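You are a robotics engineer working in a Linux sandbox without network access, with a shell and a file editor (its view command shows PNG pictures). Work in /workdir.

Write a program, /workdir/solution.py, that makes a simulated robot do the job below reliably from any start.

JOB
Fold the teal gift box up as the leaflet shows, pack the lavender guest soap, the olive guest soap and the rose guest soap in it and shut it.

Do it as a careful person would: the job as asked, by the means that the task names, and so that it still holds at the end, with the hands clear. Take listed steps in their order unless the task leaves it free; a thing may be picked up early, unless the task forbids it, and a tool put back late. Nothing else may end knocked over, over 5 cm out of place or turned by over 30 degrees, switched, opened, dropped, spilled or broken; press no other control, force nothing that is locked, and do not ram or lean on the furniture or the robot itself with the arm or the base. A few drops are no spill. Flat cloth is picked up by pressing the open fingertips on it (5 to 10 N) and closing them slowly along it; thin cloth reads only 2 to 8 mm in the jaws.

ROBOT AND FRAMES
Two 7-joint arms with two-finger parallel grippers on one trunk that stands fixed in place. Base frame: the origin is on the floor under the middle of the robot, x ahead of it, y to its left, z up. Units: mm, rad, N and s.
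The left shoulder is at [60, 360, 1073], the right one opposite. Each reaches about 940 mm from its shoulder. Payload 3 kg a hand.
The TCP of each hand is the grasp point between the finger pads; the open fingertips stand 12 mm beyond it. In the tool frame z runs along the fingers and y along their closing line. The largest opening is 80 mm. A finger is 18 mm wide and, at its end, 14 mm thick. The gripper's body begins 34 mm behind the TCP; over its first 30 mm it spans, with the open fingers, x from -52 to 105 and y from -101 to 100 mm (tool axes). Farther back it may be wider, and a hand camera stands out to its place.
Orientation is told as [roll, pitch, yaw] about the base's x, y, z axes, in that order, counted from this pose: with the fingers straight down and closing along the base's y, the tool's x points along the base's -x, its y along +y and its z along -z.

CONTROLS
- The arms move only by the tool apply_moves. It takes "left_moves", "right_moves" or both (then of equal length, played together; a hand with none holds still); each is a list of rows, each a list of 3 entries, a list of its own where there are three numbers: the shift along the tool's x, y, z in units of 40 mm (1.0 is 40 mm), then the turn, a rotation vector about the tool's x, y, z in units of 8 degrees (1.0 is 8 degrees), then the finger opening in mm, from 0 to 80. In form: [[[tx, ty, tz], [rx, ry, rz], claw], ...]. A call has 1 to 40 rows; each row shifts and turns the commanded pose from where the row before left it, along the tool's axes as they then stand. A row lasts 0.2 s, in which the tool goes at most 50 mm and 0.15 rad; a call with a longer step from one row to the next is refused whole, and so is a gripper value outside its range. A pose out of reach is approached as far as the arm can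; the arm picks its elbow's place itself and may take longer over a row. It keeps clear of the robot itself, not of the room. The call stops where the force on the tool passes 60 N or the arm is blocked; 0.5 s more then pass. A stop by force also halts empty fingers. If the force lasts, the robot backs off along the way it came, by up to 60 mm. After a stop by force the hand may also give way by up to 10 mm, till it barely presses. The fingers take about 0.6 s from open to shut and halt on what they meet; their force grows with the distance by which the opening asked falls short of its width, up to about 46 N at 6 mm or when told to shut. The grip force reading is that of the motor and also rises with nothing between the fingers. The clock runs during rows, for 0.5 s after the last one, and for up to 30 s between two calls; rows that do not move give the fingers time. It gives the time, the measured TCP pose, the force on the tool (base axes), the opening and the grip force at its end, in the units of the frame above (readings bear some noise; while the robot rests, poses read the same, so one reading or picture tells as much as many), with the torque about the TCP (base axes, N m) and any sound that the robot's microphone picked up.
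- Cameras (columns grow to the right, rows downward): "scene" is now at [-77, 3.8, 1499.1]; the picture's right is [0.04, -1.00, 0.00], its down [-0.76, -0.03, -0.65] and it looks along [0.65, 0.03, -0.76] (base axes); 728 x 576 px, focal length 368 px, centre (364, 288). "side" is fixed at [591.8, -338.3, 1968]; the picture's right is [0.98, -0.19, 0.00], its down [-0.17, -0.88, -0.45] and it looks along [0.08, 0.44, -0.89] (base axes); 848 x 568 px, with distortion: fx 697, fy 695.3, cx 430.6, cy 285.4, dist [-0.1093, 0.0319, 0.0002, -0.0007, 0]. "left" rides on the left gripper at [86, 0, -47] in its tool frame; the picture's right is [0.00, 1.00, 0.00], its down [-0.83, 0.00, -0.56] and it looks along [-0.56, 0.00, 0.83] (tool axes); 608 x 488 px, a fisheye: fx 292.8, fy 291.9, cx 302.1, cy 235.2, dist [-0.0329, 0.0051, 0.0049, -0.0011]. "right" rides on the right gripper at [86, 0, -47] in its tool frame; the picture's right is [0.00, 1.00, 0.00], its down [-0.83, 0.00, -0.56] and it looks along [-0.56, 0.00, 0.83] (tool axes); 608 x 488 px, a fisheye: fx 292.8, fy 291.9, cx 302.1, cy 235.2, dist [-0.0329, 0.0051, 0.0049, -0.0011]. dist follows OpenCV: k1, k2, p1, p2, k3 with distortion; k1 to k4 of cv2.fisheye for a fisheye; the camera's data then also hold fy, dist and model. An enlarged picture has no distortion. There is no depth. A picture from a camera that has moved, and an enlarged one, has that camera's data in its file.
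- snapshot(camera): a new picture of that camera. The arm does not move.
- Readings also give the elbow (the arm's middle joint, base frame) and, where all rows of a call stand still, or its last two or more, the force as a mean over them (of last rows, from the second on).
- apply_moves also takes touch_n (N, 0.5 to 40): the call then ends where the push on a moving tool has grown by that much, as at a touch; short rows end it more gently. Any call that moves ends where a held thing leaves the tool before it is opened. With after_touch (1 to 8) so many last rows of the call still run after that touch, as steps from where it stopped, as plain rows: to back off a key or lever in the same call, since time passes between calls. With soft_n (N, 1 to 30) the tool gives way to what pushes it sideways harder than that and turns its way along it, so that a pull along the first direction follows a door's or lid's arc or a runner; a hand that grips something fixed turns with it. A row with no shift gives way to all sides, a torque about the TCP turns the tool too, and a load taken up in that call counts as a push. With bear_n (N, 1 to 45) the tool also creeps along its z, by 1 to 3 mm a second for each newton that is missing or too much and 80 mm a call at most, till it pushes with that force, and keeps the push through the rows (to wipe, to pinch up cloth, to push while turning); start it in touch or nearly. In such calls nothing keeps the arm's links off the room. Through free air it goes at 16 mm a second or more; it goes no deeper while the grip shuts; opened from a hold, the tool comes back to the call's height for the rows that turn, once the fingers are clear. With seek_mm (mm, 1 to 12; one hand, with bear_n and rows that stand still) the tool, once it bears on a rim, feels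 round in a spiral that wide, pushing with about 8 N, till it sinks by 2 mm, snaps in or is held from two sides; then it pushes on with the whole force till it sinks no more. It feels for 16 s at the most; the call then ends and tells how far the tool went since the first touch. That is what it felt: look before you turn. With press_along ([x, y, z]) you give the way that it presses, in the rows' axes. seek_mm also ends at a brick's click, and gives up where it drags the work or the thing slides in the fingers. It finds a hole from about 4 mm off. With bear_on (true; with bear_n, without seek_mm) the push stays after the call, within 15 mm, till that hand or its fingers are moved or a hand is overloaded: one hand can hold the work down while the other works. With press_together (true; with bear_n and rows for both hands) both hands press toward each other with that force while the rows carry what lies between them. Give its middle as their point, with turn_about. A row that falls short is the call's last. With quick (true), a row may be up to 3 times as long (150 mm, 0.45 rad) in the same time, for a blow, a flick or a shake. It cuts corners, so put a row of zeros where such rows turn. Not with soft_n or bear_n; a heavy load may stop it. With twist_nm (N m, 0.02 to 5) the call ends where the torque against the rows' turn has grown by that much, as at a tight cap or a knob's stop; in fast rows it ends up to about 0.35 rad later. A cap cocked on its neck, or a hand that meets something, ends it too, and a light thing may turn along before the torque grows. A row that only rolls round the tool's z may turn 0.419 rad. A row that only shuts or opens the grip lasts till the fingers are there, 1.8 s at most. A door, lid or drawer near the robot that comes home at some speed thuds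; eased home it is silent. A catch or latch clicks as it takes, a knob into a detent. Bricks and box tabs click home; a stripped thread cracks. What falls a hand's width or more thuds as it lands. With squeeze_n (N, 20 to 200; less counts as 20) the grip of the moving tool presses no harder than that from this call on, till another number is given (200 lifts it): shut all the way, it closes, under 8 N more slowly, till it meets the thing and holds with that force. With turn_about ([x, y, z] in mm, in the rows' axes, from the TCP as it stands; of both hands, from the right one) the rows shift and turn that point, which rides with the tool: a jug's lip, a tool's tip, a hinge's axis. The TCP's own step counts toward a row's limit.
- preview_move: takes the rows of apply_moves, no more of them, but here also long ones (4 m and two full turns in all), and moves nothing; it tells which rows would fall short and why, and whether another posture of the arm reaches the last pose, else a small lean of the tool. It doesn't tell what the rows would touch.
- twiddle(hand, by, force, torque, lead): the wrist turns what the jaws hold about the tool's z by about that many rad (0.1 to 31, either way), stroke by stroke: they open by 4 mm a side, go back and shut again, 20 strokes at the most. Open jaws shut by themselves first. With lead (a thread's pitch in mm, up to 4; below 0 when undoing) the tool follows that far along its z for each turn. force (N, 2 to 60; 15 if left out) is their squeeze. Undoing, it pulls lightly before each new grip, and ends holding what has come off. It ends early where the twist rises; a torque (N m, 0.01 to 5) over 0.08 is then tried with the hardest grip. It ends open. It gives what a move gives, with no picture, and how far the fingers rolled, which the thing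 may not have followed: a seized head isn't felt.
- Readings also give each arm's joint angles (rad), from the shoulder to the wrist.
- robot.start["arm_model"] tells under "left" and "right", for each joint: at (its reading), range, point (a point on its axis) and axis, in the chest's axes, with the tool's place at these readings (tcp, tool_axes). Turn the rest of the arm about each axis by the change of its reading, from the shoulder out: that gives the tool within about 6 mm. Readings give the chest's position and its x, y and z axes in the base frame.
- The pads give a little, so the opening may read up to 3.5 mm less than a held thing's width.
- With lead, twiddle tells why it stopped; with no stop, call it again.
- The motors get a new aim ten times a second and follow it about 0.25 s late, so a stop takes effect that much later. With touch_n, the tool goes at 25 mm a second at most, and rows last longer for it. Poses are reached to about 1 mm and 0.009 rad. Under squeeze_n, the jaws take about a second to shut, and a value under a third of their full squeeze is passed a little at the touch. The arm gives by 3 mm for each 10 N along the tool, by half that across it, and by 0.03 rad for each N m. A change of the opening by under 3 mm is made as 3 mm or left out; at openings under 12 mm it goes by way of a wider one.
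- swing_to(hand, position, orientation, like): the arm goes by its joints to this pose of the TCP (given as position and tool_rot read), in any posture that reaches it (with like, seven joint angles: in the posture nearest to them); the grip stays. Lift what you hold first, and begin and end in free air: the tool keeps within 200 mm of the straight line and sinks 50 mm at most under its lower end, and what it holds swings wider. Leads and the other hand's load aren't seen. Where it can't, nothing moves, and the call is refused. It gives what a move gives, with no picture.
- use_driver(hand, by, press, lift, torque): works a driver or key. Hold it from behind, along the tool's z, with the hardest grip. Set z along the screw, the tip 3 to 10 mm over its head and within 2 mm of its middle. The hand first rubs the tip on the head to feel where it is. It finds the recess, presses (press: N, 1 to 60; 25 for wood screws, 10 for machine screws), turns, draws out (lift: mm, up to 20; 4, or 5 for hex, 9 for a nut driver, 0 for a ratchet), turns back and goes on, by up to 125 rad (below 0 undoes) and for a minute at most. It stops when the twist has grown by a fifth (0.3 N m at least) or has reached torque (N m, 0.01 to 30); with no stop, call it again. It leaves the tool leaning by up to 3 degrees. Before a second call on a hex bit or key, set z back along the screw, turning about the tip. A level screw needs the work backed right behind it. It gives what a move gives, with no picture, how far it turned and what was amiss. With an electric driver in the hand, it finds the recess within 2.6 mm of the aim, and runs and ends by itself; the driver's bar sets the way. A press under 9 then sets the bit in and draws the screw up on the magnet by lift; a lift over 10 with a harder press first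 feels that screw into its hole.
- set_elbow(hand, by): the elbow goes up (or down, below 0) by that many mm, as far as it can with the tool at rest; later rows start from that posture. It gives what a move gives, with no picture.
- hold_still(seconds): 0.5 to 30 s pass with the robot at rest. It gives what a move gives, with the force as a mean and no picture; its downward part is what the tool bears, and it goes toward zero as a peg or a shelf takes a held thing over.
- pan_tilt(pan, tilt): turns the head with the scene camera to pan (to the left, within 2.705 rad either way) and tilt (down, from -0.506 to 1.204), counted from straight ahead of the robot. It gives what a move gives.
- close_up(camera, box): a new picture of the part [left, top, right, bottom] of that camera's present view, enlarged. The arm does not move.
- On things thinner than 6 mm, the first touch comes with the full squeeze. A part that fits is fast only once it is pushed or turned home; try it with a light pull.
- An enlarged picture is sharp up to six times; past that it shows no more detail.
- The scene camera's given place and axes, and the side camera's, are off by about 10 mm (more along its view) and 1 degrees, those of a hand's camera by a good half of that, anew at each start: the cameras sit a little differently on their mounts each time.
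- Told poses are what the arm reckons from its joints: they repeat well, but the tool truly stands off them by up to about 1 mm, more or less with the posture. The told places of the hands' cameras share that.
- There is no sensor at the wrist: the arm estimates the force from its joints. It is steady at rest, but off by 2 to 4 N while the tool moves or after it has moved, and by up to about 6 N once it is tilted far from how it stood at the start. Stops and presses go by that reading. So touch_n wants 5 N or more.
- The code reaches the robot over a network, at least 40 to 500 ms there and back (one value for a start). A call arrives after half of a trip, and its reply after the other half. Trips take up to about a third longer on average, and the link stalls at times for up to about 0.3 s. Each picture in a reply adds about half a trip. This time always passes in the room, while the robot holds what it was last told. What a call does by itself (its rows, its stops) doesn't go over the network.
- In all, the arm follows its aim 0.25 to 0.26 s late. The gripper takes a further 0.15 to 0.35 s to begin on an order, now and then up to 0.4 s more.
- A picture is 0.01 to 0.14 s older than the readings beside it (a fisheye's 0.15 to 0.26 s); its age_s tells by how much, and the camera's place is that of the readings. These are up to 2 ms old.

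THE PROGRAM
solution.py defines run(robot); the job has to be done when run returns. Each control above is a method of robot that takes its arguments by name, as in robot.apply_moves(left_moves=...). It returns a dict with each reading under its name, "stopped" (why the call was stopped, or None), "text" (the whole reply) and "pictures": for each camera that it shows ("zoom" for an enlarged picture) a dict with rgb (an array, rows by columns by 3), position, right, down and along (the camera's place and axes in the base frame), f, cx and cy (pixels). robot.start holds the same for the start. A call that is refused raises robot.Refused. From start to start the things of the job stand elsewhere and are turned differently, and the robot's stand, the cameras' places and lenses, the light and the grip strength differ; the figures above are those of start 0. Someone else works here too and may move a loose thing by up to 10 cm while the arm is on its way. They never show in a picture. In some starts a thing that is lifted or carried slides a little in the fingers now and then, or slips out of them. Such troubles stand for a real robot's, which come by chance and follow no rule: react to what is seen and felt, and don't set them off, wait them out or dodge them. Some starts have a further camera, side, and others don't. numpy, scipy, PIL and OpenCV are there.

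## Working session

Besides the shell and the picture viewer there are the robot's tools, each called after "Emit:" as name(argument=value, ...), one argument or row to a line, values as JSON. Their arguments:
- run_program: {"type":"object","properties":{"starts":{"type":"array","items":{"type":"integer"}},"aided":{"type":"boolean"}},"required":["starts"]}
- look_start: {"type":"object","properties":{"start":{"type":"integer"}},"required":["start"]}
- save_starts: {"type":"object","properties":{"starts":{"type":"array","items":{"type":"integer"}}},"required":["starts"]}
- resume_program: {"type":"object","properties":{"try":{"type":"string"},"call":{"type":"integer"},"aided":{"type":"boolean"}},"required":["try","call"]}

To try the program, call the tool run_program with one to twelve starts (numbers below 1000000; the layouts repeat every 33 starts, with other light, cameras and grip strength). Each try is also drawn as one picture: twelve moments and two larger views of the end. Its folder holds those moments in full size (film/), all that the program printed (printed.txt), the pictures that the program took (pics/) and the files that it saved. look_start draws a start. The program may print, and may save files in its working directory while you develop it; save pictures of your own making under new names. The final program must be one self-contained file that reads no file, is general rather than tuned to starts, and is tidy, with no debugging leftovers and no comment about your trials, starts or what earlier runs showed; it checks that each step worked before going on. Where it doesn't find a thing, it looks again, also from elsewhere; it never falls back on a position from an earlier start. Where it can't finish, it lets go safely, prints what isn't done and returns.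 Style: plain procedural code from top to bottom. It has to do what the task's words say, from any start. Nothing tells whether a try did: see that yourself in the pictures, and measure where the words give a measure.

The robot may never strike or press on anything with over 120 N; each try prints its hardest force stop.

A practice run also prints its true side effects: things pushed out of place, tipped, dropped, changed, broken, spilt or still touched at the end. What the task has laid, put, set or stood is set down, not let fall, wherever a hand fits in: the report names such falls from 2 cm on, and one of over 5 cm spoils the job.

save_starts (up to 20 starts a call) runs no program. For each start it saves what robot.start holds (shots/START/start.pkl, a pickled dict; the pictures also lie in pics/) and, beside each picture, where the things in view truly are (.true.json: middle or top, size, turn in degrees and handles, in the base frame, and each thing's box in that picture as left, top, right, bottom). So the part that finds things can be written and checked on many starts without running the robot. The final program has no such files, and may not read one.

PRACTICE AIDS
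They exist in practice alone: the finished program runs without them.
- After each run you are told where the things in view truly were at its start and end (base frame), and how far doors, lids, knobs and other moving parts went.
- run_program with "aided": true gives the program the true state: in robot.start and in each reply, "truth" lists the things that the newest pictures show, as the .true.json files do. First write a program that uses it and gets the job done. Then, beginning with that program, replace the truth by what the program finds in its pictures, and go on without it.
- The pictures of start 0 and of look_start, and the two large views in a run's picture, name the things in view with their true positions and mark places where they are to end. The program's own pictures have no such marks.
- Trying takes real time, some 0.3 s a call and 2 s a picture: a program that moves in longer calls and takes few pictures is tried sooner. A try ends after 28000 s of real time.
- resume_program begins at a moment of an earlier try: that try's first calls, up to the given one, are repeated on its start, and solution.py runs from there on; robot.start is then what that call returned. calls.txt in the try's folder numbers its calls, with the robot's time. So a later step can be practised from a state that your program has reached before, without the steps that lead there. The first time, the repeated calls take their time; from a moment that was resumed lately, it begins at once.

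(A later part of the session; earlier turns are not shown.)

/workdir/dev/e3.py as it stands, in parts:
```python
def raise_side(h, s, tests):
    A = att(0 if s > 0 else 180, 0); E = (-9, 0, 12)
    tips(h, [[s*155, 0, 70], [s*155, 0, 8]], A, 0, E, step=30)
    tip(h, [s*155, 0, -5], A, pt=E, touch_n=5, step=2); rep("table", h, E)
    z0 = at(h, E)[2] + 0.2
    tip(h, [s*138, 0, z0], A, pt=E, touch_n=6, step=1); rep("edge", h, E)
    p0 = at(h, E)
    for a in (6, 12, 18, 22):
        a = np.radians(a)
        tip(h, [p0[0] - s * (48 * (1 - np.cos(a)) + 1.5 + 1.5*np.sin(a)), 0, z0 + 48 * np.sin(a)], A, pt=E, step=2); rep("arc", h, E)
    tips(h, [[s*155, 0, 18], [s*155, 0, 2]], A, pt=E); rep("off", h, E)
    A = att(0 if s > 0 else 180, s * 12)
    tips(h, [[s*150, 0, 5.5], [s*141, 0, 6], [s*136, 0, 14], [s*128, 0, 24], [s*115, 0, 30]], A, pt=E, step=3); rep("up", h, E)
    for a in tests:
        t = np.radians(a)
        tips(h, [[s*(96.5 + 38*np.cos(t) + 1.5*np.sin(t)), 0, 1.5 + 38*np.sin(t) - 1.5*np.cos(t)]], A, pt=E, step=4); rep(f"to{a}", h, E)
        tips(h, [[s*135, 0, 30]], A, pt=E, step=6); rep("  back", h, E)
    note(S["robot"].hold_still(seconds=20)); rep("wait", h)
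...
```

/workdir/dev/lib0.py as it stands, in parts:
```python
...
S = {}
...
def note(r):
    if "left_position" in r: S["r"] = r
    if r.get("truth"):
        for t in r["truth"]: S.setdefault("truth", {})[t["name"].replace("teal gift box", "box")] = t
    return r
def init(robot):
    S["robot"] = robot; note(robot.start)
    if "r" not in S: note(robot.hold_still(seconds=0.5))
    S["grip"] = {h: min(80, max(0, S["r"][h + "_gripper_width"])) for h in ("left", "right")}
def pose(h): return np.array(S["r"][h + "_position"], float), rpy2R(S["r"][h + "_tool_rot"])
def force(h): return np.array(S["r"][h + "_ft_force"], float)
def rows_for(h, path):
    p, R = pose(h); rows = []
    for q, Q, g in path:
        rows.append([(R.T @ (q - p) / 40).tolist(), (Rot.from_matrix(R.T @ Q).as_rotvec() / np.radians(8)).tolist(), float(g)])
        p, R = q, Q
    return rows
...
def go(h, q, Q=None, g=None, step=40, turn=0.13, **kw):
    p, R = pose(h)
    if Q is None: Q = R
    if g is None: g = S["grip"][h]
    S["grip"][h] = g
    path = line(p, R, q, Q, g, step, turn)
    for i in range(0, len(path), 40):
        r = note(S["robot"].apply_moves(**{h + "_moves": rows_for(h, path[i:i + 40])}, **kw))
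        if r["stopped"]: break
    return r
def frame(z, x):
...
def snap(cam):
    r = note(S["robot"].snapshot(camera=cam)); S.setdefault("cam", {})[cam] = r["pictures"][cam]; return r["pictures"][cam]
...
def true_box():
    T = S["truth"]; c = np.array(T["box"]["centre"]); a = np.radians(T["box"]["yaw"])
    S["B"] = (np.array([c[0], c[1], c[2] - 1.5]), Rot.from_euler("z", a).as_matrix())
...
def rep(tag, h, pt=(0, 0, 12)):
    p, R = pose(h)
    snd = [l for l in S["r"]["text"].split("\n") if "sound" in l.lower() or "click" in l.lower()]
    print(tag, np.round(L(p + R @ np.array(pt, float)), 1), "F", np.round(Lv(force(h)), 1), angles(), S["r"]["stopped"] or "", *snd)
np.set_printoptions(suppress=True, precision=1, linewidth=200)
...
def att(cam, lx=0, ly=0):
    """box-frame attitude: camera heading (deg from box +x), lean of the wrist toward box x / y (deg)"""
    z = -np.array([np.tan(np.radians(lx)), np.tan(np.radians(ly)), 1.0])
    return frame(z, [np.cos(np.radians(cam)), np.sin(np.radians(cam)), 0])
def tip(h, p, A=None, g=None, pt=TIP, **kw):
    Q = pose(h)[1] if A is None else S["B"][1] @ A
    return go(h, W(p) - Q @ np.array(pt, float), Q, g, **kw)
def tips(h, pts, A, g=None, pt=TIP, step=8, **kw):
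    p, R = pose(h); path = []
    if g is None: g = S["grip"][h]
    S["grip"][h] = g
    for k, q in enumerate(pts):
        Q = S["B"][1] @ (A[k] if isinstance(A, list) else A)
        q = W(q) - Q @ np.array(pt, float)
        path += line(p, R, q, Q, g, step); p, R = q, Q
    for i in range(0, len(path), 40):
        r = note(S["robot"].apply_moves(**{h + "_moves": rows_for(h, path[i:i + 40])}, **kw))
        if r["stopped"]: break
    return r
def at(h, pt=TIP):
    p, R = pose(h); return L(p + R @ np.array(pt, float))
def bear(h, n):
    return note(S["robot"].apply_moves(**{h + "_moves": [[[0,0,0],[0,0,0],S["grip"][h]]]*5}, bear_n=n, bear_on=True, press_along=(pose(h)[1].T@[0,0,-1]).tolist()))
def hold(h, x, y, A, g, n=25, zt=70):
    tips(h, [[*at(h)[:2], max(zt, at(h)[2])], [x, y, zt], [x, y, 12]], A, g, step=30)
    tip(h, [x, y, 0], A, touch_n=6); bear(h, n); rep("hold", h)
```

```bash
cd /workdir/dev; python3 - <<'E'
s=open('lib0.py').read()
s=s.replace('''def rows_for(h, path):
    p, R = pose(h); rows = []''','''def aim(h): return S.setdefault("aim", {}).get(h) or pose(h)
def play(h, path, **kw):
    for i in range(0, len(path), 40):
        part = path[i:i + 40]
        r = note(S["robot"].apply_moves(**{h + "_moves": rows_for(h, part)}, **kw))
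        S["aim"][h] = None if r["stopped"] or "bear_n" in kw or "soft_n" in kw else part[-1][:2]
        if r["stopped"]: break
    return r
def sync(h): S["aim"][h] = None
def rows_for(h, path):
    p, R = aim(h); rows = []''')
s=s.replace('''    for i in range(0, len(path), 40):
        r = note(S["robot"].apply_moves(**{h + "_moves": rows_for(h, path[i:i + 40])}, **kw))
        if r["stopped"]: break
    return r''','''    return play(h, path, **kw)''')
s=s.replace('''    p, R = pose(h)
    if Q is None''','''    p, R = aim(h)
    if Q is None''').replace("Q = pose(h)[1] if A","Q = aim(h)[1] if A").replace("p, R = pose(h); path = []","p, R = aim(h); path = []")
s=s.replace('''def bear(h, n):
''','''def bear(h, n):
    sync(h)
''').replace('S["r"]["stopped"] or ""','(S["r"]["stopped"] or "").replace("the force on the tool changed by as much as was asked; the commanded pose now lies on the row\'s line, as far along as the tool got","touch")')
open('lib0.py','w').write(s)
s=open('e3.py').read()
a=s.index("    for a in (6, 12"); b=s.index("    tips(h, [[s*155, 0, 18]")
s=s[:a]+'''    pa = (A.T @ [-s, 0, 0]).tolist()
    print(S["robot"].preview_move(**{h + "_moves": [[[0,0,0],[0,0,0],0]]}))
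    r = tips(h, [p0] * 5 + [[p0[0] - s * 48 * (1 - np.cos(a)), 0, z0 + 48 * np.sin(a)] for a in np.radians(np.arange(1, 36, 1.5))], A, pt=E, bear_n=8, press_along=pa); rep("arc", h, E); print(r["text"][:200])
'''+s[b:]
s=s.replace("[[s*155, 0, 18], [s*155, 0, 2]]","[[s*155, 0, 30], [s*155, 0, 4]]")
open('e3.py','w').write(s)
E
cat lib0.py e3.py > ../solution.py
```

```text
(no output)
```

Emit:
run_program(
  starts=[3],
  aided=true,
)

```text
start 3: the program ran to its end; ended at 92 s after 27 calls; force stops 0; side effects: gift box is still touched; picture: runs/006_start3/film.png
truly, at the start (base frame, mm): teal gift box middle [502.0, -53.0, 750.0], turned -85.0 degrees; lavender guest soap middle [589.0, -343.0, 769.0], turned 93.0 degrees; teal gift box inside top [504.0, -53.0, 751.0], turned -85.0 degrees; olive guest soap middle [517.0, -342.0, 769.0], turned 90.0 degrees; rose guest soap middle [445.0, -341.0, 769.0], turned 87.0 degrees; soap drying board middle [517.0, -342.0, 753.0], turned 90.0 degrees; hand towel middle [384.0, -671.0, 1181.0], its own corners [[267.0, -643.0, 1053.0], [495.0, -712.0, 1055.0], [499.0, -689.0, 1063.0], [273.0, -633.0, 1064.0]], 6% lying open; teal gift box front wall middle [417.0, -60.0, 750.0], turned to -0.0 degrees (shut 90.0, open 0.0); teal gift box wall top middle [389.0, -62.0, 750.0], turned to -0.0 degrees (shut 90.0, open 0.0); teal gift box left side middle [493.0, 67.0, 750.0], turned to 0.0 degrees (shut 90.0, open 0.0); teal gift box back wall middle [588.0, -46.0, 750.0], turned to -0.0 degrees (shut 90.0, open 0.0); teal gift box left front ear middle [405.0, 60.0, 750.0], turned to -0.0 degrees (shut 90.0, open 0.0); teal gift box inner wall middle [363.0, -64.0, 750.0], turned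 to -0.0 degrees (shut 90.0, open 0.0); teal gift box left back ear middle [577.0, 74.0, 750.0], turned to 0.0 degrees (shut 90.0, open 0.0); teal gift box right side middle [512.0, -173.0, 750.0], turned to 0.0 degrees (shut 90.0, open 0.0); teal gift box right front ear middle [425.0, -180.0, 750.0], turned to -0.0 degrees (shut 90.0, open 0.0)
truly, at the end (base frame, mm): teal gift box middle [505.0, -52.0, 750.0], turned -85.0 degrees; lavender guest soap middle [589.0, -343.0, 769.0], turned 93.0 degrees; teal gift box inside top [506.0, -52.0, 751.0], turned -85.0 degrees; olive guest soap middle [517.0, -342.0, 769.0], turned 90.0 degrees; rose guest soap middle [445.0, -341.0, 769.0], turned 87.0 degrees; teal gift box left side middle [495.0, 68.0, 750.0], turned to 0.6 degrees (shut 90.0, open 0.0); teal gift box back wall middle [590.0, -45.0, 750.0], turned to 0.0 degrees (shut 90.0, open 0.0); teal gift box front wall middle [419.0, -59.0, 750.0], turned to 0.0 degrees (shut 90.0, open 0.0); teal gift box left front ear middle [408.0, 61.0, 750.0], turned to 0.0 degrees (shut 90.0, open 0.0); teal gift box right side middle [514.0, -172.0, 750.0], turned to 0.0 degrees (shut 90.0, open 0.0); teal gift box left back ear middle [580.0, 75.0, 750.0], turned to 0.0 degrees (shut 90.0, open 0.0); teal gift box wall top middle [392.0, -61.0, 750.0], turned to -0.0 degrees (shut 90.0, open 0.0); teal gift box right back ear middle [599.0, -165.0, 750.0], turned to 0.0 degrees (shut 90.0, open 0.0); teal gift box right front ear middle [427.0, -179.0, 750.0], turned to -0.0 degrees (shut 90.0, open 0.0); teal gift box inner wall middle [365.0, -63.0, 750.0], turned to -0.0 degrees (shut 90.0, open 0.0); teal gift box lid middle [670.0, -39.0, 750.0], turned to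 -0.0 degrees (shut 90.0, open 0.0)
truly, parts that move: teal gift box front wall turns from 90 (shut) to 0 (open) degrees: -0 at the start, -0 to -0 on the way, 0 at the end; teal gift box wall top turns from 90 (shut) to 0 (open) degrees: -0 at the start, -0 to -0 on the way, -0 at the end; teal gift box left side turns from 90 (shut) to 0 (open) degrees: 0 at the start, 0 to 0.7 on the way, 0.6 at the end; teal gift box back wall turns from 90 (shut) to 0 (open) degrees: -0 at the start, -0 to -0 on the way, 0 at the end; teal gift box left front ear turns from 90 (shut) to 0 (open) degrees: -0 at the start, -0 to -0 on the way, 0 at the end; teal gift box inner wall turns from 90 (shut) to 0 (open) degrees: -0 at the start, -0 to -0 on the way, -0 at the end; teal gift box left back ear turns from 90 (shut) to 0 (open) degrees: 0 at the start, 0 to 0 on the way, 0 at the end; teal gift box right side turns from 90 (shut) to 0 (open) degrees: 0 at the start, 0 to 0 on the way, 0 at the end
p', 'centre': [390.0, -62.0, 750.0], 'moves': 'turns', 'axis': [-0.08, 1.0, 0.0], 'pivot': [394.0, -62.0, 750.0], 'now': -0.0, 'shut_open': [90.0, 0.0]}, {'name': 'teal gift box right back ear', 'centre': [598.0, -166.0, 750.0], 'handles': [[618.0, -160.0, 750.0]], 'moves': 'turns', 'axis': [0.08, -1.0, 0.0], 'pivot': [571.0, -169.0, 750.0], 'now': 0.0, 'shut_open': [90.0, 0.0]}, {'name': 'teal gift box right front ear', 'centre': [426.0, -180.0, 750.0], 'handles': [[403.0, -177.0, 750.0]], 'moves': 'turns', 'axis': [-0.08, 1.0, 0.0], 'pivot': [455.0, -178.0, 750.0], 'now': 0.0, 'shut_open': [90.0, 0.0]}, {'name': 'teal gift box inner wall', 'centre': [363.0, -64.0, 750.0], 'handles': [[348.0, -65.0, 750.0]], 'moves': 'turns', 'axis': [-0.08, 1.0, 0.0], 'pivot': [387.0, -62.0, 750.0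], 'now': -0.0, 'shut_open': [90.0, 0.0]}, {'name': 'teal gift box lid', 'centre': [669.0, -39.0, 750.0], 'moves': 'turns', 'axis': [0.08, -1.0, 0.0], 'pivot': [612.0, -44.0, 750.0], 'now': -0.0, 'shut_open': [90.0, 0.0]}], 'pictures': {}}
arc [-84.4   0.2  28.7] F [ 2.  -2.6  0.1] LS=1 box=[504, -53, 750] -86 t0 
clock: 29.4
left_position: [494.1, 40.1, 789.2]
left_tool_rot: [-0.003, 0.0, -1.487]
left_ft_force: [-2.4, -2.2, 0.1]
left_moment: [0.18, -0.2, 0.01]
left_gripper_width: 0.0
left_grasp_force: 27.7
lef
off [-154.6    0.5    4.1] F [ 2.  -1.6  1. ] LS=1 box=[504, -53, 750] -86 t0 
up [-114.1    0.2   29.8] F [ 0.8 -0.1 -0.5] LS=1 box=[504, -53, 750] -86 t0 
to60 [-116.8    0.6   33.6] F [ 1.5 -0.  -0.7] LS=1 box=[504, -53, 750] -86 t0 
  back [-134.1   -0.3   30.4] F [ 1.1 -1.  -0.5] LS=1 box=[504, -53, 750] -86 t0 
to75 [-107.3    0.4   37.5] F [0.7 0.  0.6] LS=1 box=[504, -53, 750] -85 t0 
  back [-134.7    0.7   29.1] F [0.5 0.3 1.2] LS=1 box=[504, -53, 750] -85 t0 
to90 [-97.1   0.1  39.4] F [-0.2 -1.5 -0.5] LS=1 box=[504, -53, 750] -85 t0 
  back [-134.8    0.4   29.9] F [ 1.1 -0.3  0.2] LS=1 box=[504, -53, 750] -85 t0 
to90 [-98.    0.3  39.8] F [-1.2 -0.1 -0.1] LS=1 box=[504, -53, 750] -85 t0 
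  back [-136.     0.1   30.8] F [ 0.7 -0.7  0.3] LS=1 box=[504, -52, 750] -85 t0 
to105 [-88.4   0.4  39.7] F [ 0.1 -0.6  0.1] LS=1 box=[504, -52, 750] -85 t0 
  back [-136.2    0.8   30.4] F [ 0.5  0.3 -1.2] LS=1 box=[504, -52, 750] -85 t0 
to120 [-79.8   0.1  36.4] F [0.  0.5 0.4] LS=1 box=[504, -52, 750] -85 t0 
  back [-136.5   -0.1   32.1] F [-1.   0.3 -0.2] LS=1 box=[504, -52, 750] -85 t0 
wait [-145.4   -0.1   30.1] F [-1.   0.3 -0.1] LS=1 box=[505, -52, 750] -85 t0
```

```bash
cd /workdir/dev; cat > e4.py <<'E'
def trial(name, A, g, E, push):
    h, s = "left", -1
    print(name)
    tips(h, [[s*153, 0, 50], [s*153, 0, 6]], A, g, E, step=30)
    tip(h, [s*153, 0, -5], A, pt=E, touch_n=5, step=1); rep(" table", h, E)
    z0 = at(h, E)[2] - 0.2
    tip(h, [s*138, 0, z0], A, pt=E, touch_n=6, step=1); rep(" edge", h, E)
    p0 = at(h, E)
    for a in (0, 3, 6, 12, 20, 30):
        a = np.radians(a)
        tip(h, [p0[0] - s * (48 * (1 - np.cos(a)) + push), 0, z0 + 48 * np.sin(a)], A, pt=E, step=2); rep(" arc", h, E)
    tips(h, [[s*160, 0, 30], [s*160, 0, 50]], A, pt=E); rep(" off", h, E)
    tips(h, [[s*130, 0, 50], [s*130, 0, 2], [s*130, 0, 40]], att(180), 0); rep(" flat", h)
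def run(robot):
    init(robot); true_box()
    tip("left", [-220, 0, 100], att(180), 0)
    for lx, ly in ((0,0),(10,0),(20,0),(30,0),(45,0),(0,-10),(0,-20),(0,0)):
        A = att(270, ly, lx)
        tips("left", [[-240, 50, 30], [-240, 50, 10]], A, 0)
        tip("left", [-240, 50, -5], touch_n=5, step=1); z = at("left")[2]
        bear("left", 6); print(lx, ly, round(z, 2), round(at("left")[2], 2))
        tip("left", [-240, 50, 30])
    tip("right", [50, 0, 150], att(0, 12), 50)
    snap("scene"); true_box()
    hold("right", 70, 0, att(0, 12), 50, 30)
    trial("xface", att(180), 0, (-9, 0, 12), 2.5)
    trial("outer", att(270), 0, (0, -14, 12), 2.5)
    trial("pad", att(270, -4), 80, (0, 40, 12), 2.5)
E
cat lib0.py e4.py > ../solution.py
```

```text
(no output)
```

Emit:
run_program(
  starts=[3],
  aided=true,
)

```text
start 3: the program ran to its end; ended at 155 s after 71 calls; force stops 0; side effects: gift box is still touched; picture: runs/007_start3/film.png
truly, at the start (base frame, mm): teal gift box middle [502.0, -53.0, 750.0], turned -85.0 degrees; lavender guest soap middle [589.0, -343.0, 769.0], turned 93.0 degrees; teal gift box inside top [504.0, -53.0, 751.0], turned -85.0 degrees; olive guest soap middle [517.0, -342.0, 769.0], turned 90.0 degrees; rose guest soap middle [445.0, -341.0, 769.0], turned 87.0 degrees; soap drying board middle [517.0, -342.0, 753.0], turned 90.0 degrees; hand towel middle [384.0, -671.0, 1181.0], its own corners [[267.0, -643.0, 1053.0], [495.0, -712.0, 1055.0], [499.0, -689.0, 1063.0], [273.0, -633.0, 1064.0]], 6% lying open; teal gift box front wall middle [417.0, -60.0, 750.0], turned to -0.0 degrees (shut 90.0, open 0.0); teal gift box wall top middle [389.0, -62.0, 750.0], turned to -0.0 degrees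 (shut 90.0, open 0.0); teal gift box left side middle [493.0, 67.0, 750.0], turned to 0.0 degrees (shut 90.0, open 0.0); teal gift box back wall middle [588.0, -46.0, 750.0], turned to -0.0 degrees (shut 90.0, open 0.0); teal gift box left front ear middle [405.0, 60.0, 750.0], turned to -0.0 degrees (shut 90.0, open 0.0); teal gift box inner wall middle [363.0, -64.0, 750.0], turned to -0.0 degrees (shut 90.0, open 0.0); teal gift box left back ear middle [577.0, 74.0, 750.0], turned to 0.0 degrees (shut 90.0, open 0.0); teal gift box right side middle [512.0, -173.0, 750.0], turned to 0.0 degrees (shut 90.0, open 0.0); teal gift box right front ear middle [425.0, -180.0, 750.0], turned to -0.0 degrees (shut 90.0, open 0.0)
truly, at the end (base frame, mm): teal gift box middle [504.0, -52.0, 750.0], turned -85.0 degrees; lavender guest soap middle [589.0, -343.0, 769.0], turned 93.0 degrees; teal gift box inside top [506.0, -52.0, 751.0], turned -85.0 degrees; olive guest soap middle [517.0, -342.0, 769.0], turned 90.0 degrees; rose guest soap middle [445.0, -341.0, 769.0], turned 87.0 degrees; teal gift box right side middle [514.0, -172.0, 750.0], turned to 0.0 degrees (shut 90.0, open 0.0); teal gift box left side middle [494.0, 68.0, 750.0], turned to -0.0 degrees (shut 90.0, open 0.0); teal gift box right back ear middle [599.0, -165.0, 750.0], turned to 0.0 degrees (shut 90.0, open 0.0); teal gift box left front ear middle [407.0, 61.0, 750.0], turned to 0.0 degrees (shut 90.0, open 0.0); teal gift box right front ear middle [427.0, -180.0, 750.0], turned to -0.0 degrees (shut 90.0, open 0.0); teal gift box left back ear middle [579.0, 75.0, 750.0], turned to 0.0 degrees (shut 90.0, open 0.0); teal gift box back wall middle [590.0, -45.0, 750.0], turned to 0.0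 degrees (shut 90.0, open 0.0); teal gift box front wall middle [419.0, -59.0, 750.0], turned to 0.0 degrees (shut 90.0, open 0.0); teal gift box wall top middle [392.0, -62.0, 750.0], turned to -0.0 degrees (shut 90.0, open 0.0); teal gift box inner wall middle [365.0, -64.0, 750.0], turned to -0.0 degrees (shut 90.0, open 0.0); teal gift box right lid wing middle [682.0, -147.0, 750.0], turned to 0.0 degrees (shut 90.0, open 0.0)
truly, parts that move: teal gift box front wall turns from 90 (shut) to 0 (open) degrees: -0 at the start, -0 to -0 on the way, 0 at the end; teal gift box wall top turns from 90 (shut) to 0 (open) degrees: -0 at the start, -0 to -0 on the way, -0 at the end; teal gift box left side turns from 90 (shut) to 0 (open) degrees: 0 at the start, 0 to 0 on the way, -0 at the end; teal gift box back wall turns from 90 (shut) to 0 (open) degrees: -0 at the start, -0 to -0 on the way, 0 at the end; teal gift box left front ear turns from 90 (shut) to 0 (open) degrees: -0 at the start, -0 to -0 on the way, 0 at the end; teal gift box inner wall turns from 90 (shut) to 0 (open) degrees: -0 at the start, -0 to -0 on the way, -0 at the end; teal gift box left back ear turns from 90 (shut) to 0 (open) degrees: 0 at the start, 0 to 0 on the way, 0 at the end; teal gift box right side turns from 90 (shut) to 0 (open) degrees: 0 at the start, 0 to 0 on the way, 0 at the end
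152.8   -0.2    0.8] F [ 1.3 -1.2  0.8]  box=[503, -53, 750] -85 t0 stopped in row 7 (left hand): touch
 edge [-151.8   -0.3    0.8] F [ 1.3 -1.4 -0.2]  box=[503, -53, 750] -85 t0 stopped in row 3 (left hand): touch
 arc [-150.3   -0.1    0.4] F [-0.8 -1.6  1.8]  box=[503, -53, 750] -85 t0 
 arc [-149.5   -0.2    2.5] F [ 1.5 -1.5 -0.9]  box=[503, -53, 750] -85 t0 
 arc [-149.6    0.3    5.4] F [ 1.6 -1.  -1.6]  box=[503, -53, 750] -85 t0 
 arc [-148.5   -0.2   10.8] F [ 1.5 -1.1 -1.4]  box=[503, -53, 750] -85 t0 
 arc [-145.9    0.1   17.1] F [ 1.  -2.  -1.6]  box=[503, -53, 750] -85 t0 
 arc [-142.8   -0.3   24.9] F [ 1.4 -1.4 -0.4]  box=[503, -53, 750] -85 t0 
 off [-159.7   -0.6   50. ] F [ 0.8 -0.7 -0.8]  box=[503, -53, 750] -85 t0 
 flat [-129.6    0.3   40.3] F [-0.7 -0.4 -0.9]  box=[504, -53, 750] -85 t0 
outer
 table [-152.     0.6    0.7] F [-0.1 -0.4  1. ]  box=[504, -52, 750] -85 t0 stopped in row 8 (left hand): touch
 edge [-151.8    1.1    0.9] F [ 0.1 -0.4  0.5]  box=[504, -52, 750] -85 t0 stopped in row 3 (left hand): touch
 arc [-150.7    0.3    0.6] F [-2.7 -0.1  2.7]  box=[504, -52, 750] -85 t0 
 arc [-149.2   -0.3    2.4] F [-0.2 -0.4  0.2]  box=[504, -52, 750] -85 t0 
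 arc [-149.4   -1.1    5.1] F [-0.4 -1.1 -0.2]  box=[504, -52, 750] -85 t0 
 arc [-148.7   -0.4   10.3] F [ 0.2 -0.9 -0.3]  box=[504, -52, 750] -85 t0 
 arc [-146.4   -0.8   15.8] F [ 0.5 -0.5 -0.1]  box=[504, -52, 750] -85 t0 
 arc [-142.8   -0.8   24.2] F [-0.7 -0.3 -0.4]  box=[504, -52, 750] -85 t0 
 off [-160.1   -0.3   49.2] F [ 2.3  0.1 -1. ]  box=[504, -52, 750] -85 t0 
 flat [-130.3   -0.9   38.9] F [ 0.8 -0.1 -0.6]  box=[504, -52, 750] -85 t0 
pad
 table [-153.4   -0.7    1.2] F [ 0.9 -0.2  2.1]  box=[504, -52, 750] -85 t0 stopped in row 6 (left hand): touch
 edge [-150.6   -0.8    1.5] F [1.5 0.9 0.3]  box=[504, -52, 750] -85 t0 stopped in row 5 (left hand): touch
 arc [-148.3   -0.3    1.4] F [ 0.  -0.8  2.6]  box=[504, -52, 750] -85 t0 
 arc [-147.7    0.2    3.3] F [ 0.8 -0.3  0.2]  box=[504, -52, 750] -85 t0 
 arc [-148.1   -0.1    5.3] F [ 0.6 -1.  -0.4]  box=[504, -52, 750] -85 t0 
 arc [-146.7    0.1   10.5] F [-0.1 -1.2 -0.5]  box=[504, -52, 750] -85 t0 
 arc [-145.     0.4   17.6] F [-0.1 -2.3  0. ]  box=[504, -52, 750] -85 t0 
 arc [-141.3   -0.3   24.4] F [ 0.2 -2.  -0.4]  box=[504, -52, 750] -85 t0 
 off [-159.8    0.3   50.5] F [ 1.3 -0.5 -0.4]  box=[504, -52, 750] -85 t0 
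 flat [-129.8    0.4   40.1] F [ 0.8 -0.9 -0.3]  box=[504, -52, 750] -85 t0
```

```bash
cd /workdir; head -11 runs/007_start3/printed.txt
```

```text
0 0 0.5 0.5
10 0 2.08 2.08
20 0 3.5 3.5
30 0 4.75 4.66
45 0 6.47 6.49
0 -10 2.68 2.58
0 -20 4.93 4.82
0 0 0.4 0.3
hold [70.3  0.4  4.3] F [  0.6 -11.5  30.2]  box=[502, -53, 750] -85 t0 
xface
 table [-152.8   -0.2    0.8] F [ 1.3 -1.2  0.8]  box=[503, -53, 750] -85 t0 stopped in row 7 (left hand): touch
```

```bash
cd /workdir; head -4 runs/006_start3/printed.txt | cut -c1-300; cd dev; python3 - <<'E'
s=open('e4.py').read()
a=s.index("    for lx, ly in"); b=s.index('    tip("right", [50')
s=s[:a]+s[b:]
s=s.replace('''[2] - 0.2
''','''[2] + 0.7
    tips(h, [[s*153, 0, z0 + 1], [s*149, 0, z0]], A, pt=E); rep(" hover", h, E)
''')
open('e4.py','w').write(s)
E
cat lib0.py e4.py > ../solution.py
```

```text
hold [21.6 -0.   4.6] F [  0.8 -11.5  23.6]  box=[503, -53, 750] -85 t0 
table [-154.1   -0.6    0.8] F [-0.5 -1.2  0.4]  box=[503, -53, 750] -85 t0 stopped in row 6 (left hand): touch
edge [-144.5   -1.2    0.4] F [-0.4 -0.8  0.2]  box=[503, -53, 750] -85 t0 stopped in row 16 (left hand): touch
{'stopped': None, 'text': 'every row is in reach', 'every row is in reach': '', 'truth': [{'name': 'teal gift box', 'centre': [503.0, -53.0, 750.0], 'size': [193.0, 123.0, 3.0], 'yaw': -85.0, 'tilt': 0, 'foot_top_z': [748.0, 751.0]}, {'name': 'lavender guest soap', 'centre': [589.0, -343.0, 769.0], 
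```

Emit:
run_program(
  starts=[3],
  aided=true,
)

```text
start 3: the program ran to its end; ended at 97 s after 42 calls; force stops 0; side effects: gift box is still touched; picture: runs/008_start3/film.png
truly, at the start (base frame, mm): teal gift box middle [502.0, -53.0, 750.0], turned -85.0 degrees; lavender guest soap middle [589.0, -343.0, 769.0], turned 93.0 degrees; teal gift box inside top [504.0, -53.0, 751.0], turned -85.0 degrees; olive guest soap middle [517.0, -342.0, 769.0], turned 90.0 degrees; rose guest soap middle [445.0, -341.0, 769.0], turned 87.0 degrees; soap drying board middle [517.0, -342.0, 753.0], turned 90.0 degrees; hand towel middle [384.0, -671.0, 1181.0], its own corners [[267.0, -643.0, 1053.0], [495.0, -712.0, 1055.0], [499.0, -689.0, 1063.0], [273.0, -633.0, 1064.0]], 6% lying open; teal gift box front wall middle [417.0, -60.0, 750.0], turned to -0.0 degrees (shut 90.0, open 0.0); teal gift box wall top middle [389.0, -62.0, 750.0], turned to -0.0 degrees (shut 90.0, open 0.0); teal gift box left side middle [493.0, 67.0, 750.0], turned to 0.0 degrees (shut 90.0, open 0.0); teal gift box back wall middle [588.0, -46.0, 750.0], turned to -0.0 degrees (shut 90.0, open 0.0); teal gift box left front ear middle [405.0, 60.0, 750.0], turned to -0.0 degrees (shut 90.0, open 0.0); teal gift box inner wall middle [363.0, -64.0, 750.0], turned to -0.0 degrees (shut 90.0, open 0.0); teal gift box left back ear middle [577.0, 74.0, 750.0], turned to 0.0 degrees (shut 90.0, open 0.0); teal gift box right side middle [512.0, -173.0, 750.0], turned to 0.0 degrees (shut 90.0, open 0.0); teal gift box right front ear middle [425.0, -180.0, 750.0], turned to -0.0 degrees (shut 90.0, open 0.0)
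truly, at the end (base frame, mm): teal gift box middle [504.0, -53.0, 750.0], turned -85.0 degrees; lavender guest soap middle [589.0, -343.0, 769.0], turned 93.0 degrees; teal gift box inside top [506.0, -53.0, 751.0], turned -85.0 degrees; olive guest soap middle [517.0, -342.0, 769.0], turned 90.0 degrees; rose guest soap middle [445.0, -341.0, 769.0], turned 87.0 degrees; teal gift box left side middle [494.0, 67.0, 754.0], turned to 9.0 degrees (shut 90.0, open 0.0); teal gift box right side middle [515.0, -173.0, 750.0], turned to 0.6 degrees (shut 90.0, open 0.0); teal gift box left front ear middle [407.0, 60.0, 754.0], turned to 0.0 degrees (shut 90.0, open 0.0); teal gift box right back ear middle [599.0, -166.0, 750.0], turned to 0.0 degrees (shut 90.0, open 0.0); teal gift box left back ear middle [579.0, 74.0, 754.0], turned to 0.0 degrees (shut 90.0, open 0.0); teal gift box right front ear middle [427.0, -180.0, 750.0], turned to 0.0 degrees (shut 90.0, open 0.0); teal gift box back wall middle [590.0, -46.0, 750.0], turned to 0.0 degrees (shut 90.0, open 0.0); teal gift box front wall middle [419.0, -60.0, 750.0], turned to 0.0 degrees (shut 90.0, open 0.0); teal gift box wall top middle [392.0, -62.0, 750.0], turned to -0.0 degrees (shut 90.0, open 0.0); teal gift box inner wall middle [365.0, -65.0, 750.0], turned to -0.0 degrees (shut 90.0, open 0.0); teal gift box right lid wing middle [682.0, -148.0, 750.0], turned to 0.3 degrees (shut 90.0, open 0.0)
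truly, parts that move: teal gift box front wall turns from 90 (shut) to 0 (open) degrees: -0 at the start, -0 to -0 on the way, 0 at the end; teal gift box wall top turns from 90 (shut) to 0 (open) degrees: -0 at the start, -0 to -0 on the way, -0 at the end; teal gift box left side turns from 90 (shut) to 0 (open) degrees: 0 at the start, 0 to 34.8 on the way, 9 at the end; teal gift box back wall turns from 90 (shut) to 0 (open) degrees: -0 at the start, -0 to 0.1 on the way, 0 at the end; teal gift box left front ear turns from 90 (shut) to 0 (open) degrees: -0 at the start, -0 to -0 on the way, 0 at the end; teal gift box inner wall turns from 90 (shut) to 0 (open) degrees: -0 at the start, -0 to -0 on the way, -0 at the end; teal gift box left back ear turns from 90 (shut) to 0 (open) degrees: 0 at the start, 0 to 0 on the way, 0 at the end; teal gift box right side turns from 90 (shut) to 0 (open) degrees: 0 at the start, 0 to 0.6 on the way, 0.6 at the end
] -85 t0 
 arc [-144.2   -0.     3.1] F [-4.2 -0.3 -1.7] LS=2 box=[503, -53, 750] -85 t0 
 arc [-144.1    0.1    5.4] F [-3.6  0.3 -2.3] LS=4 box=[503, -53, 750] -85 t0 
 arc [-140.6    0.1   11.2] F [ 0.5 -0.8 -0.7] LS=1 box=[503, -53, 750] -85 t0 
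 arc [-138.8   -0.4   18. ] F [ 1.3 -0.8 -0.3] LS=1 box=[503, -53, 750] -85 t0 
 arc [-134.9   -0.2   25.4] F [ 1.7 -1.5 -0.2] LS=1 box=[503, -53, 750] -85 t0 
 off [-159.8   -0.    49.8] F [ 1.2 -1.1 -1.7] LS=1 box=[503, -53, 750] -85 t0 
 flat [-130.    -0.1   39.9] F [ 0.2 -0.3 -0.2]  box=[503, -53, 750] -85 t0 
outer
 table [-152.4   -0.5    0.4] F [ 1.6  0.7 -1.2]  box=[504, -53, 750] -85 t0 stopped in row 10 (left hand): touch
 hover [-149.3    0.2    1.3] F [ 0.5  0.3 -1.5]  box=[504, -53, 750] -85 t0 
 edge [-143.7   -0.     1.2] F [-1.3 -0.8 -1.3]  box=[504, -53, 750] -85 t0 stopped in row 11 (left hand): touch
 arc [-143.4    0.2    0.8] F [-6.  -2.3 -0.5]  box=[504, -53, 750] -85 t0 
 arc [-143.5    0.5    3. ] F [-5.5  0.2 -2.2] LS=3 box=[504, -53, 750] -85 t0 
 arc [-143.2    0.5    5.5] F [-4.9  0.3 -2.6] LS=6 box=[504, -53, 750] -85 t0 
 arc [-142.3    0.5   10.1] F [-4.9  0.2 -3.1] LS=11 box=[504, -53, 750] -85 t0 
 arc [-141.     0.7   15.5] F [-6.7 -0.  -2.9] LS=18 box=[504, -53, 750] -85 t0 
 arc [-137.3    0.7   24. ] F [-5.6  2.  -1.4] LS=29 box=[504, -53, 750] -85 t0 
 off [-159.8    0.1   49.9] F [ 0.7  0.5 -1. ] LS=9 box=[504, -53, 750] -85 t0 
 flat [-129.9    0.5   39.6] F [-0.2 -1.1 -0.1] LS=7 box=[504, -53, 750] -85 t0 
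pad
 table [-152.9   -0.4    1.3] F [ 1.9 -0.3  0.4] LS=7 box=[504, -53, 750] -85 t0 stopped in row 8 (left hand): touch
 hover [-148.9    0.8    1.9] F [ 2.6  0.3 -0.5] LS=7 box=[504, -53, 750] -85 t0 
 edge [-143.6    0.7    2.1] F [ 1.4  0.1 -1.2] LS=8 box=[504, -53, 750] -85 t0 stopped in row 10 (left hand): touch
 arc [-143.2    0.8    1.2] F [-4.3  0.8 -0.2] LS=7 box=[504, -53, 750] -85 t0 
 arc [-143.1    0.8    3.5] F [-2.3  0.7 -1.1] LS=10 box=[504, -53, 750] -85 t0 
 arc [-142.5    0.6    6.4] F [-2.6  1.2 -1.5] LS=14 box=[504, -53, 750] -85 t0 
 arc [-141.2    0.5   11.1] F [-1.1  2.1 -1.4] LS=19 box=[504, -53, 750] -85 t0 
 arc [-139.4    0.3   16.5] F [-0.4  0.  -2.5] LS=26 box=[504, -53, 750] -85 t0 
 arc [-135.6    0.1   25. ] F [-2.   0.1 -3.5] LS=35 RS=1 box=[504, -53, 751] -85 t1 
 off [-159.7   -0.4   50.2] F [ 0.6 -0.1 -2. ] LS=12 RS=1 box=[504, -53, 750] -85 t0 
 flat [-129.4    0.1   39.7] F [ 1.3 -0.7  1.2] LS=9 RS=1 box=[504, -53, 750] -85 t0
```

```bash
cd /workdir/dev; cat > e5.py <<'E'
def run(robot):
    init(robot); true_box()
    tip("left", [-180, 0, 100], att(270), 0)
    tip("right", [50, 0, 150], att(0, 12), 50)
    snap("scene"); true_box()
    hold("right", 60, 0, att(0, 15), 50, 35)
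    h, s, A, E = "left", -1, att(270), (0, -13, 12)
    tips(h, [[s*153, 0, 50], [s*153, 0, 6]], A, 0, E, step=30)
    tip(h, [s*153, 0, -5], A, pt=E, touch_n=5, step=1)
    z0 = at(h, E)[2] + 0.7
    tips(h, [[s*153, 0, z0 + 1], [s*149, 0, z0]], A, pt=E)
    tip(h, [s*138, 0, z0], A, pt=E, touch_n=6, step=1); p0 = at(h, E)
    tips(h, [[p0[0] - s * (48 * (1 - np.cos(a)) + 2.5), 0, z0 + 48 * np.sin(a)] for a in np.radians([0, 0, 3, 6, 12, 20, 30, 40])], A, pt=E, step=2); rep(" arc", h, E)
    tips(h, [[s*160, 0, 30]], A, pt=E); rep(" off", h, E)
    A = att(180, s * 12); E = (-8.7, 0, 12)
    tips(h, [[s*160, 0, 30], [s*150, 0, 5.5], [s*141, 0, 6], [s*136, 0, 14], [s*128, 0, 24]], A, pt=E, step=3); rep("up", h, E)
    P = lambda t, r=38: [s*(96.5 + r*np.cos(t) + 1.5*np.sin(t)), 0, 1.5 + r*np.sin(t) - 1.5*np.cos(t)]
    for a, w in ((60,0), (75,0), (90,0), (90,0), (90,10), (90,30), (110,0), (130,0), (150,0), (175,0), (175,10)):
        pts = [P(t) for t in np.radians(np.arange(40, a + 1, 5))]
        tips(h, pts, A, pt=E, step=4); rep(f"to{a} {w}", h, E)
        if w: note(robot.hold_still(seconds=w)); rep("  held", h, E)
        tips(h, pts[::-1] + [[s*150, 0, 20]], A, pt=E, step=8); rep("  back", h, E)
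    note(S["robot"].hold_still(seconds=20)); rep("wait", h)
E
cat lib0.py e5.py > ../solution.py
```

```text
(no output)
```

Emit:
run_program(
  starts=[3],
  aided=true,
)

```text
start 3: the program ran to its end; ended at 218 s after 39 calls; force stops 0; side effects: gift box is still touched; picture: runs/009_start3/film.png
truly, at the start (base frame, mm): teal gift box middle [502.0, -53.0, 750.0], turned -85.0 degrees; lavender guest soap middle [589.0, -343.0, 769.0], turned 93.0 degrees; teal gift box inside top [504.0, -53.0, 751.0], turned -85.0 degrees; olive guest soap middle [517.0, -342.0, 769.0], turned 90.0 degrees; rose guest soap middle [445.0, -341.0, 769.0], turned 87.0 degrees; soap drying board middle [517.0, -342.0, 753.0], turned 90.0 degrees; hand towel middle [384.0, -671.0, 1181.0], its own corners [[267.0, -643.0, 1053.0], [495.0, -712.0, 1055.0], [499.0, -689.0, 1063.0], [273.0, -633.0, 1064.0]], 6% lying open; teal gift box front wall middle [417.0, -60.0, 750.0], turned to -0.0 degrees (shut 90.0, open 0.0); teal gift box wall top middle [389.0, -62.0, 750.0], turned to -0.0 degrees (shut 90.0, open 0.0); teal gift box left side middle [493.0, 67.0, 750.0], turned to 0.0 degrees (shut 90.0, open 0.0); teal gift box back wall middle [588.0, -46.0, 750.0], turned to -0.0 degrees (shut 90.0, open 0.0); teal gift box left front ear middle [405.0, 60.0, 750.0], turned to -0.0 degrees (shut 90.0, open 0.0); teal gift box inner wall middle [363.0, -64.0, 750.0], turned to -0.0 degrees (shut 90.0, open 0.0); teal gift box left back ear middle [577.0, 74.0, 750.0], turned to 0.0 degrees (shut 90.0, open 0.0); teal gift box right side middle [512.0, -173.0, 750.0], turned to 0.0 degrees (shut 90.0, open 0.0); teal gift box right front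 ear middle [425.0, -180.0, 750.0], turned to -0.0 degrees (shut 90.0, open 0.0)
truly, at the end (base frame, mm): teal gift box middle [506.0, -53.0, 750.0], turned -86.0 degrees; lavender guest soap middle [589.0, -343.0, 769.0], turned 93.0 degrees; teal gift box inside top [508.0, -53.0, 751.0], turned -86.0 degrees; olive guest soap middle [517.0, -342.0, 769.0], turned 90.0 degrees; rose guest soap middle [445.0, -341.0, 769.0], turned 87.0 degrees; teal gift box right side middle [516.0, -173.0, 750.0], turned to 0.0 degrees (shut 90.0, open 0.0); teal gift box left side middle [499.0, 42.0, 774.0], turned to 93.0 degrees (shut 90.0, open 0.0); teal gift box left front ear middle [415.0, 50.0, 775.0], turned to -29.5 degrees (shut 90.0, open 0.0); teal gift box left back ear middle [578.0, 63.0, 775.0], turned to -34.6 degrees (shut 90.0, open 0.0); teal gift box right back ear middle [601.0, -167.0, 750.0], turned to 0.0 degrees (shut 90.0, open 0.0); teal gift box right front ear middle [429.0, -180.0, 750.0], turned to -0.0 degrees (shut 90.0, open 0.0); teal gift box back wall middle [592.0, -47.0, 750.0], turned to 0.0 degrees (shut 90.0, open 0.0); teal gift box front wall middle [421.0, -60.0, 750.0], turned to 0.0 degrees (shut 90.0, open 0.0); teal gift box wall top middle [394.0, -62.0, 750.0], turned to -0.0 degrees (shut 90.0, open 0.0); teal gift box inner wall middle [367.0, -64.0, 750.0], turned to -0.0 degrees (shut 90.0, open 0.0); teal gift box right lid wing middle [683.0, -149.0, 750.0], turned to 0.0 degrees (shut 90.0, open 0.0)
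truly, parts that move: teal gift box front wall turns from 90 (shut) to 0 (open) degrees: -0 at the start, -0 to -0 on the way, 0 at the end; teal gift box wall top turns from 90 (shut) to 0 (open) degrees: -0 at the start, -0 to -0 on the way, -0 at the end; teal gift box left side turns from 90 (shut) to 0 (open) degrees: 0 at the start, 0 to 155.9 on the way, 93 at the end; teal gift box back wall turns from 90 (shut) to 0 (open) degrees: -0 at the start, -0 to -0 on the way, 0 at the end; teal gift box left front ear turns from 90 (shut) to 0 (open) degrees: -0 at the start, -54.3 to -0 on the way, -29.5 at the end; teal gift box inner wall turns from 90 (shut) to 0 (open) degrees: -0 at the start, -0 to -0 on the way, -0 at the end; teal gift box left back ear turns from 90 (shut) to 0 (open) degrees: 0 at the start, -62.1 to 0 on the way, -34.6 at the end; teal gift box right side turns from 90 (shut) to 0 (open) degrees: 0 at the start, 0 to 0 on the way, 0 at the end
 
 arc [-132.6    0.4   32.7] F [-4.7  0.   0. ] LS=41 box=[503, -53, 750] -85 t0 
 off [-159.4   -0.2   30. ] F [ 1.4 -2.   0. ] LS=16 box=[503, -53, 750] -85 t0 
up [-131.2    0.2   25.5] F [-9.7 -2.5  3.5] LS=42 box=[504, -53, 750] -85 t0 
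to60 0 [-117.6    0.4   34.7] F [-4.6  0.2  2.1] LS=63 box=[504, -53, 750] -85 t0 
  back [-149.5   -0.5   19.6] F [ 0.6 -1.4 -0.3] LS=30 box=[504, -53, 750] -85 t0 
to75 0 [-109.     0.5   38.1] F [-2.6  2.2 -0.1] LS=74 box=[504, -53, 750] -85 t0 
  back [-149.9   -0.2   20.4] F [ 0.3 -1.3 -1. ] LS=36 box=[504, -53, 750] -85 t0 
to90 0 [-98.7  -0.7  40. ] F [-3.  -0.3  1.1] LS=89 box=[504, -53, 750] -85 t0 
  back [-150.6   -0.    20.5] F [ 1.  -1.1  0.1] LS=44 box=[505, -53, 750] -85 t0 
to90 0 [-98.8  -0.4  40.1] F [-2.4 -0.1  0.3] LS=88 box=[505, -53, 750] -85 t0 
  back [-150.     0.2   20.7] F [ 1.  -0.4 -0.5] LS=47 box=[505, -53, 750] -85 t0 
to90 10 [-98.8  -0.5  40.6] F [-2.6 -0.2  0.2] LS=89 box=[505, -53, 750] -85 t0 
  held [-98.8  -0.5  40.5] F [-2.2 -0.2  0.1] LS=89 box=[505, -53, 750] -85 t0 
  back [-149.6   -0.3   21.5] F [0.  0.2 0.3] LS=51 box=[505, -53, 750] -85 t0 
to90 30 [-98.6  -0.2  40.9] F [-1.  -0.8  0.4] LS=89 box=[505, -53, 750] -85 t0 
  held [-98.7  -0.2  40.9] F [-0.8 -0.9  0.4] LS=89 box=[506, -53, 750] -85 t0 
  back [-150.4   -0.4   21.2] F [-0.3  0.3 -0.5] LS=52 box=[506, -53, 750] -85 t0 
to110 0 [-85.8   0.2  39.3] F [-3.1 -0.2  1.2] LS=108 box=[506, -53, 750] -85 t0 
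  back [-151.1   -0.6   21.1] F [1.1 1.5 0.2] LS=57 box=[506, -53, 750] -85 t0 
to130 0 [-73.1   0.3  34.3] F [-1.   0.1  2.5] LS=128 box=[506, -53, 750] -85 t0 
  back [-150.2   -0.1   22.2] F [ 0.5 -2.1  0.4] LS=67 box=[506, -53, 750] -85 t0 
to150 0 [-66.3   0.   27.4] F [-5.4 -4.6  9.2] LS=142 LFE=-13 LBE=-13 box=[506, -53, 750] -85 t0 
  back [-150.4    0.1   22.5] F [ 1.4 -0.4 -0.5] LS=77 LFE=-4 LBE=-4 box=[506, -53, 750] -85 t0 
to175 0 [-60.7   0.2  19. ] F [-10.8  -7.   26.5] LS=156 LFE=-54 LBE=-61 box=[506, -53, 750] -85 t0 
  back [-150.1   -0.3   22.5] F [ 0.9 -1.3 -0.5] LS=86 LFE=-26 LBE=-30 box=[506, -53, 750] -86 t0 
to175 10 [-61.2   0.3  18.9] F [-9.4 -6.9 25.1] LS=156 LFE=-54 LBE=-62 box=[506, -53, 750] -86 t0 
  held [-60.9   0.6  18.9] F [-8.5 -6.1 25.1] LS=156 LFE=-54 LBE=-62 box=[506, -53, 750] -86 t0 
  back [-150.5   -0.4   22.9] F [ 0.5  0.7 -0.4] LS=93 LFE=-30 LBE=-35 box=[506, -53, 750] -86 t0 
wait [-158.9   -0.2   21.1] F [ 0.5  0.9 -0.4] LS=93 LFE=-30 LBE=-35 box=[506, -53, 750] -86 t0
```

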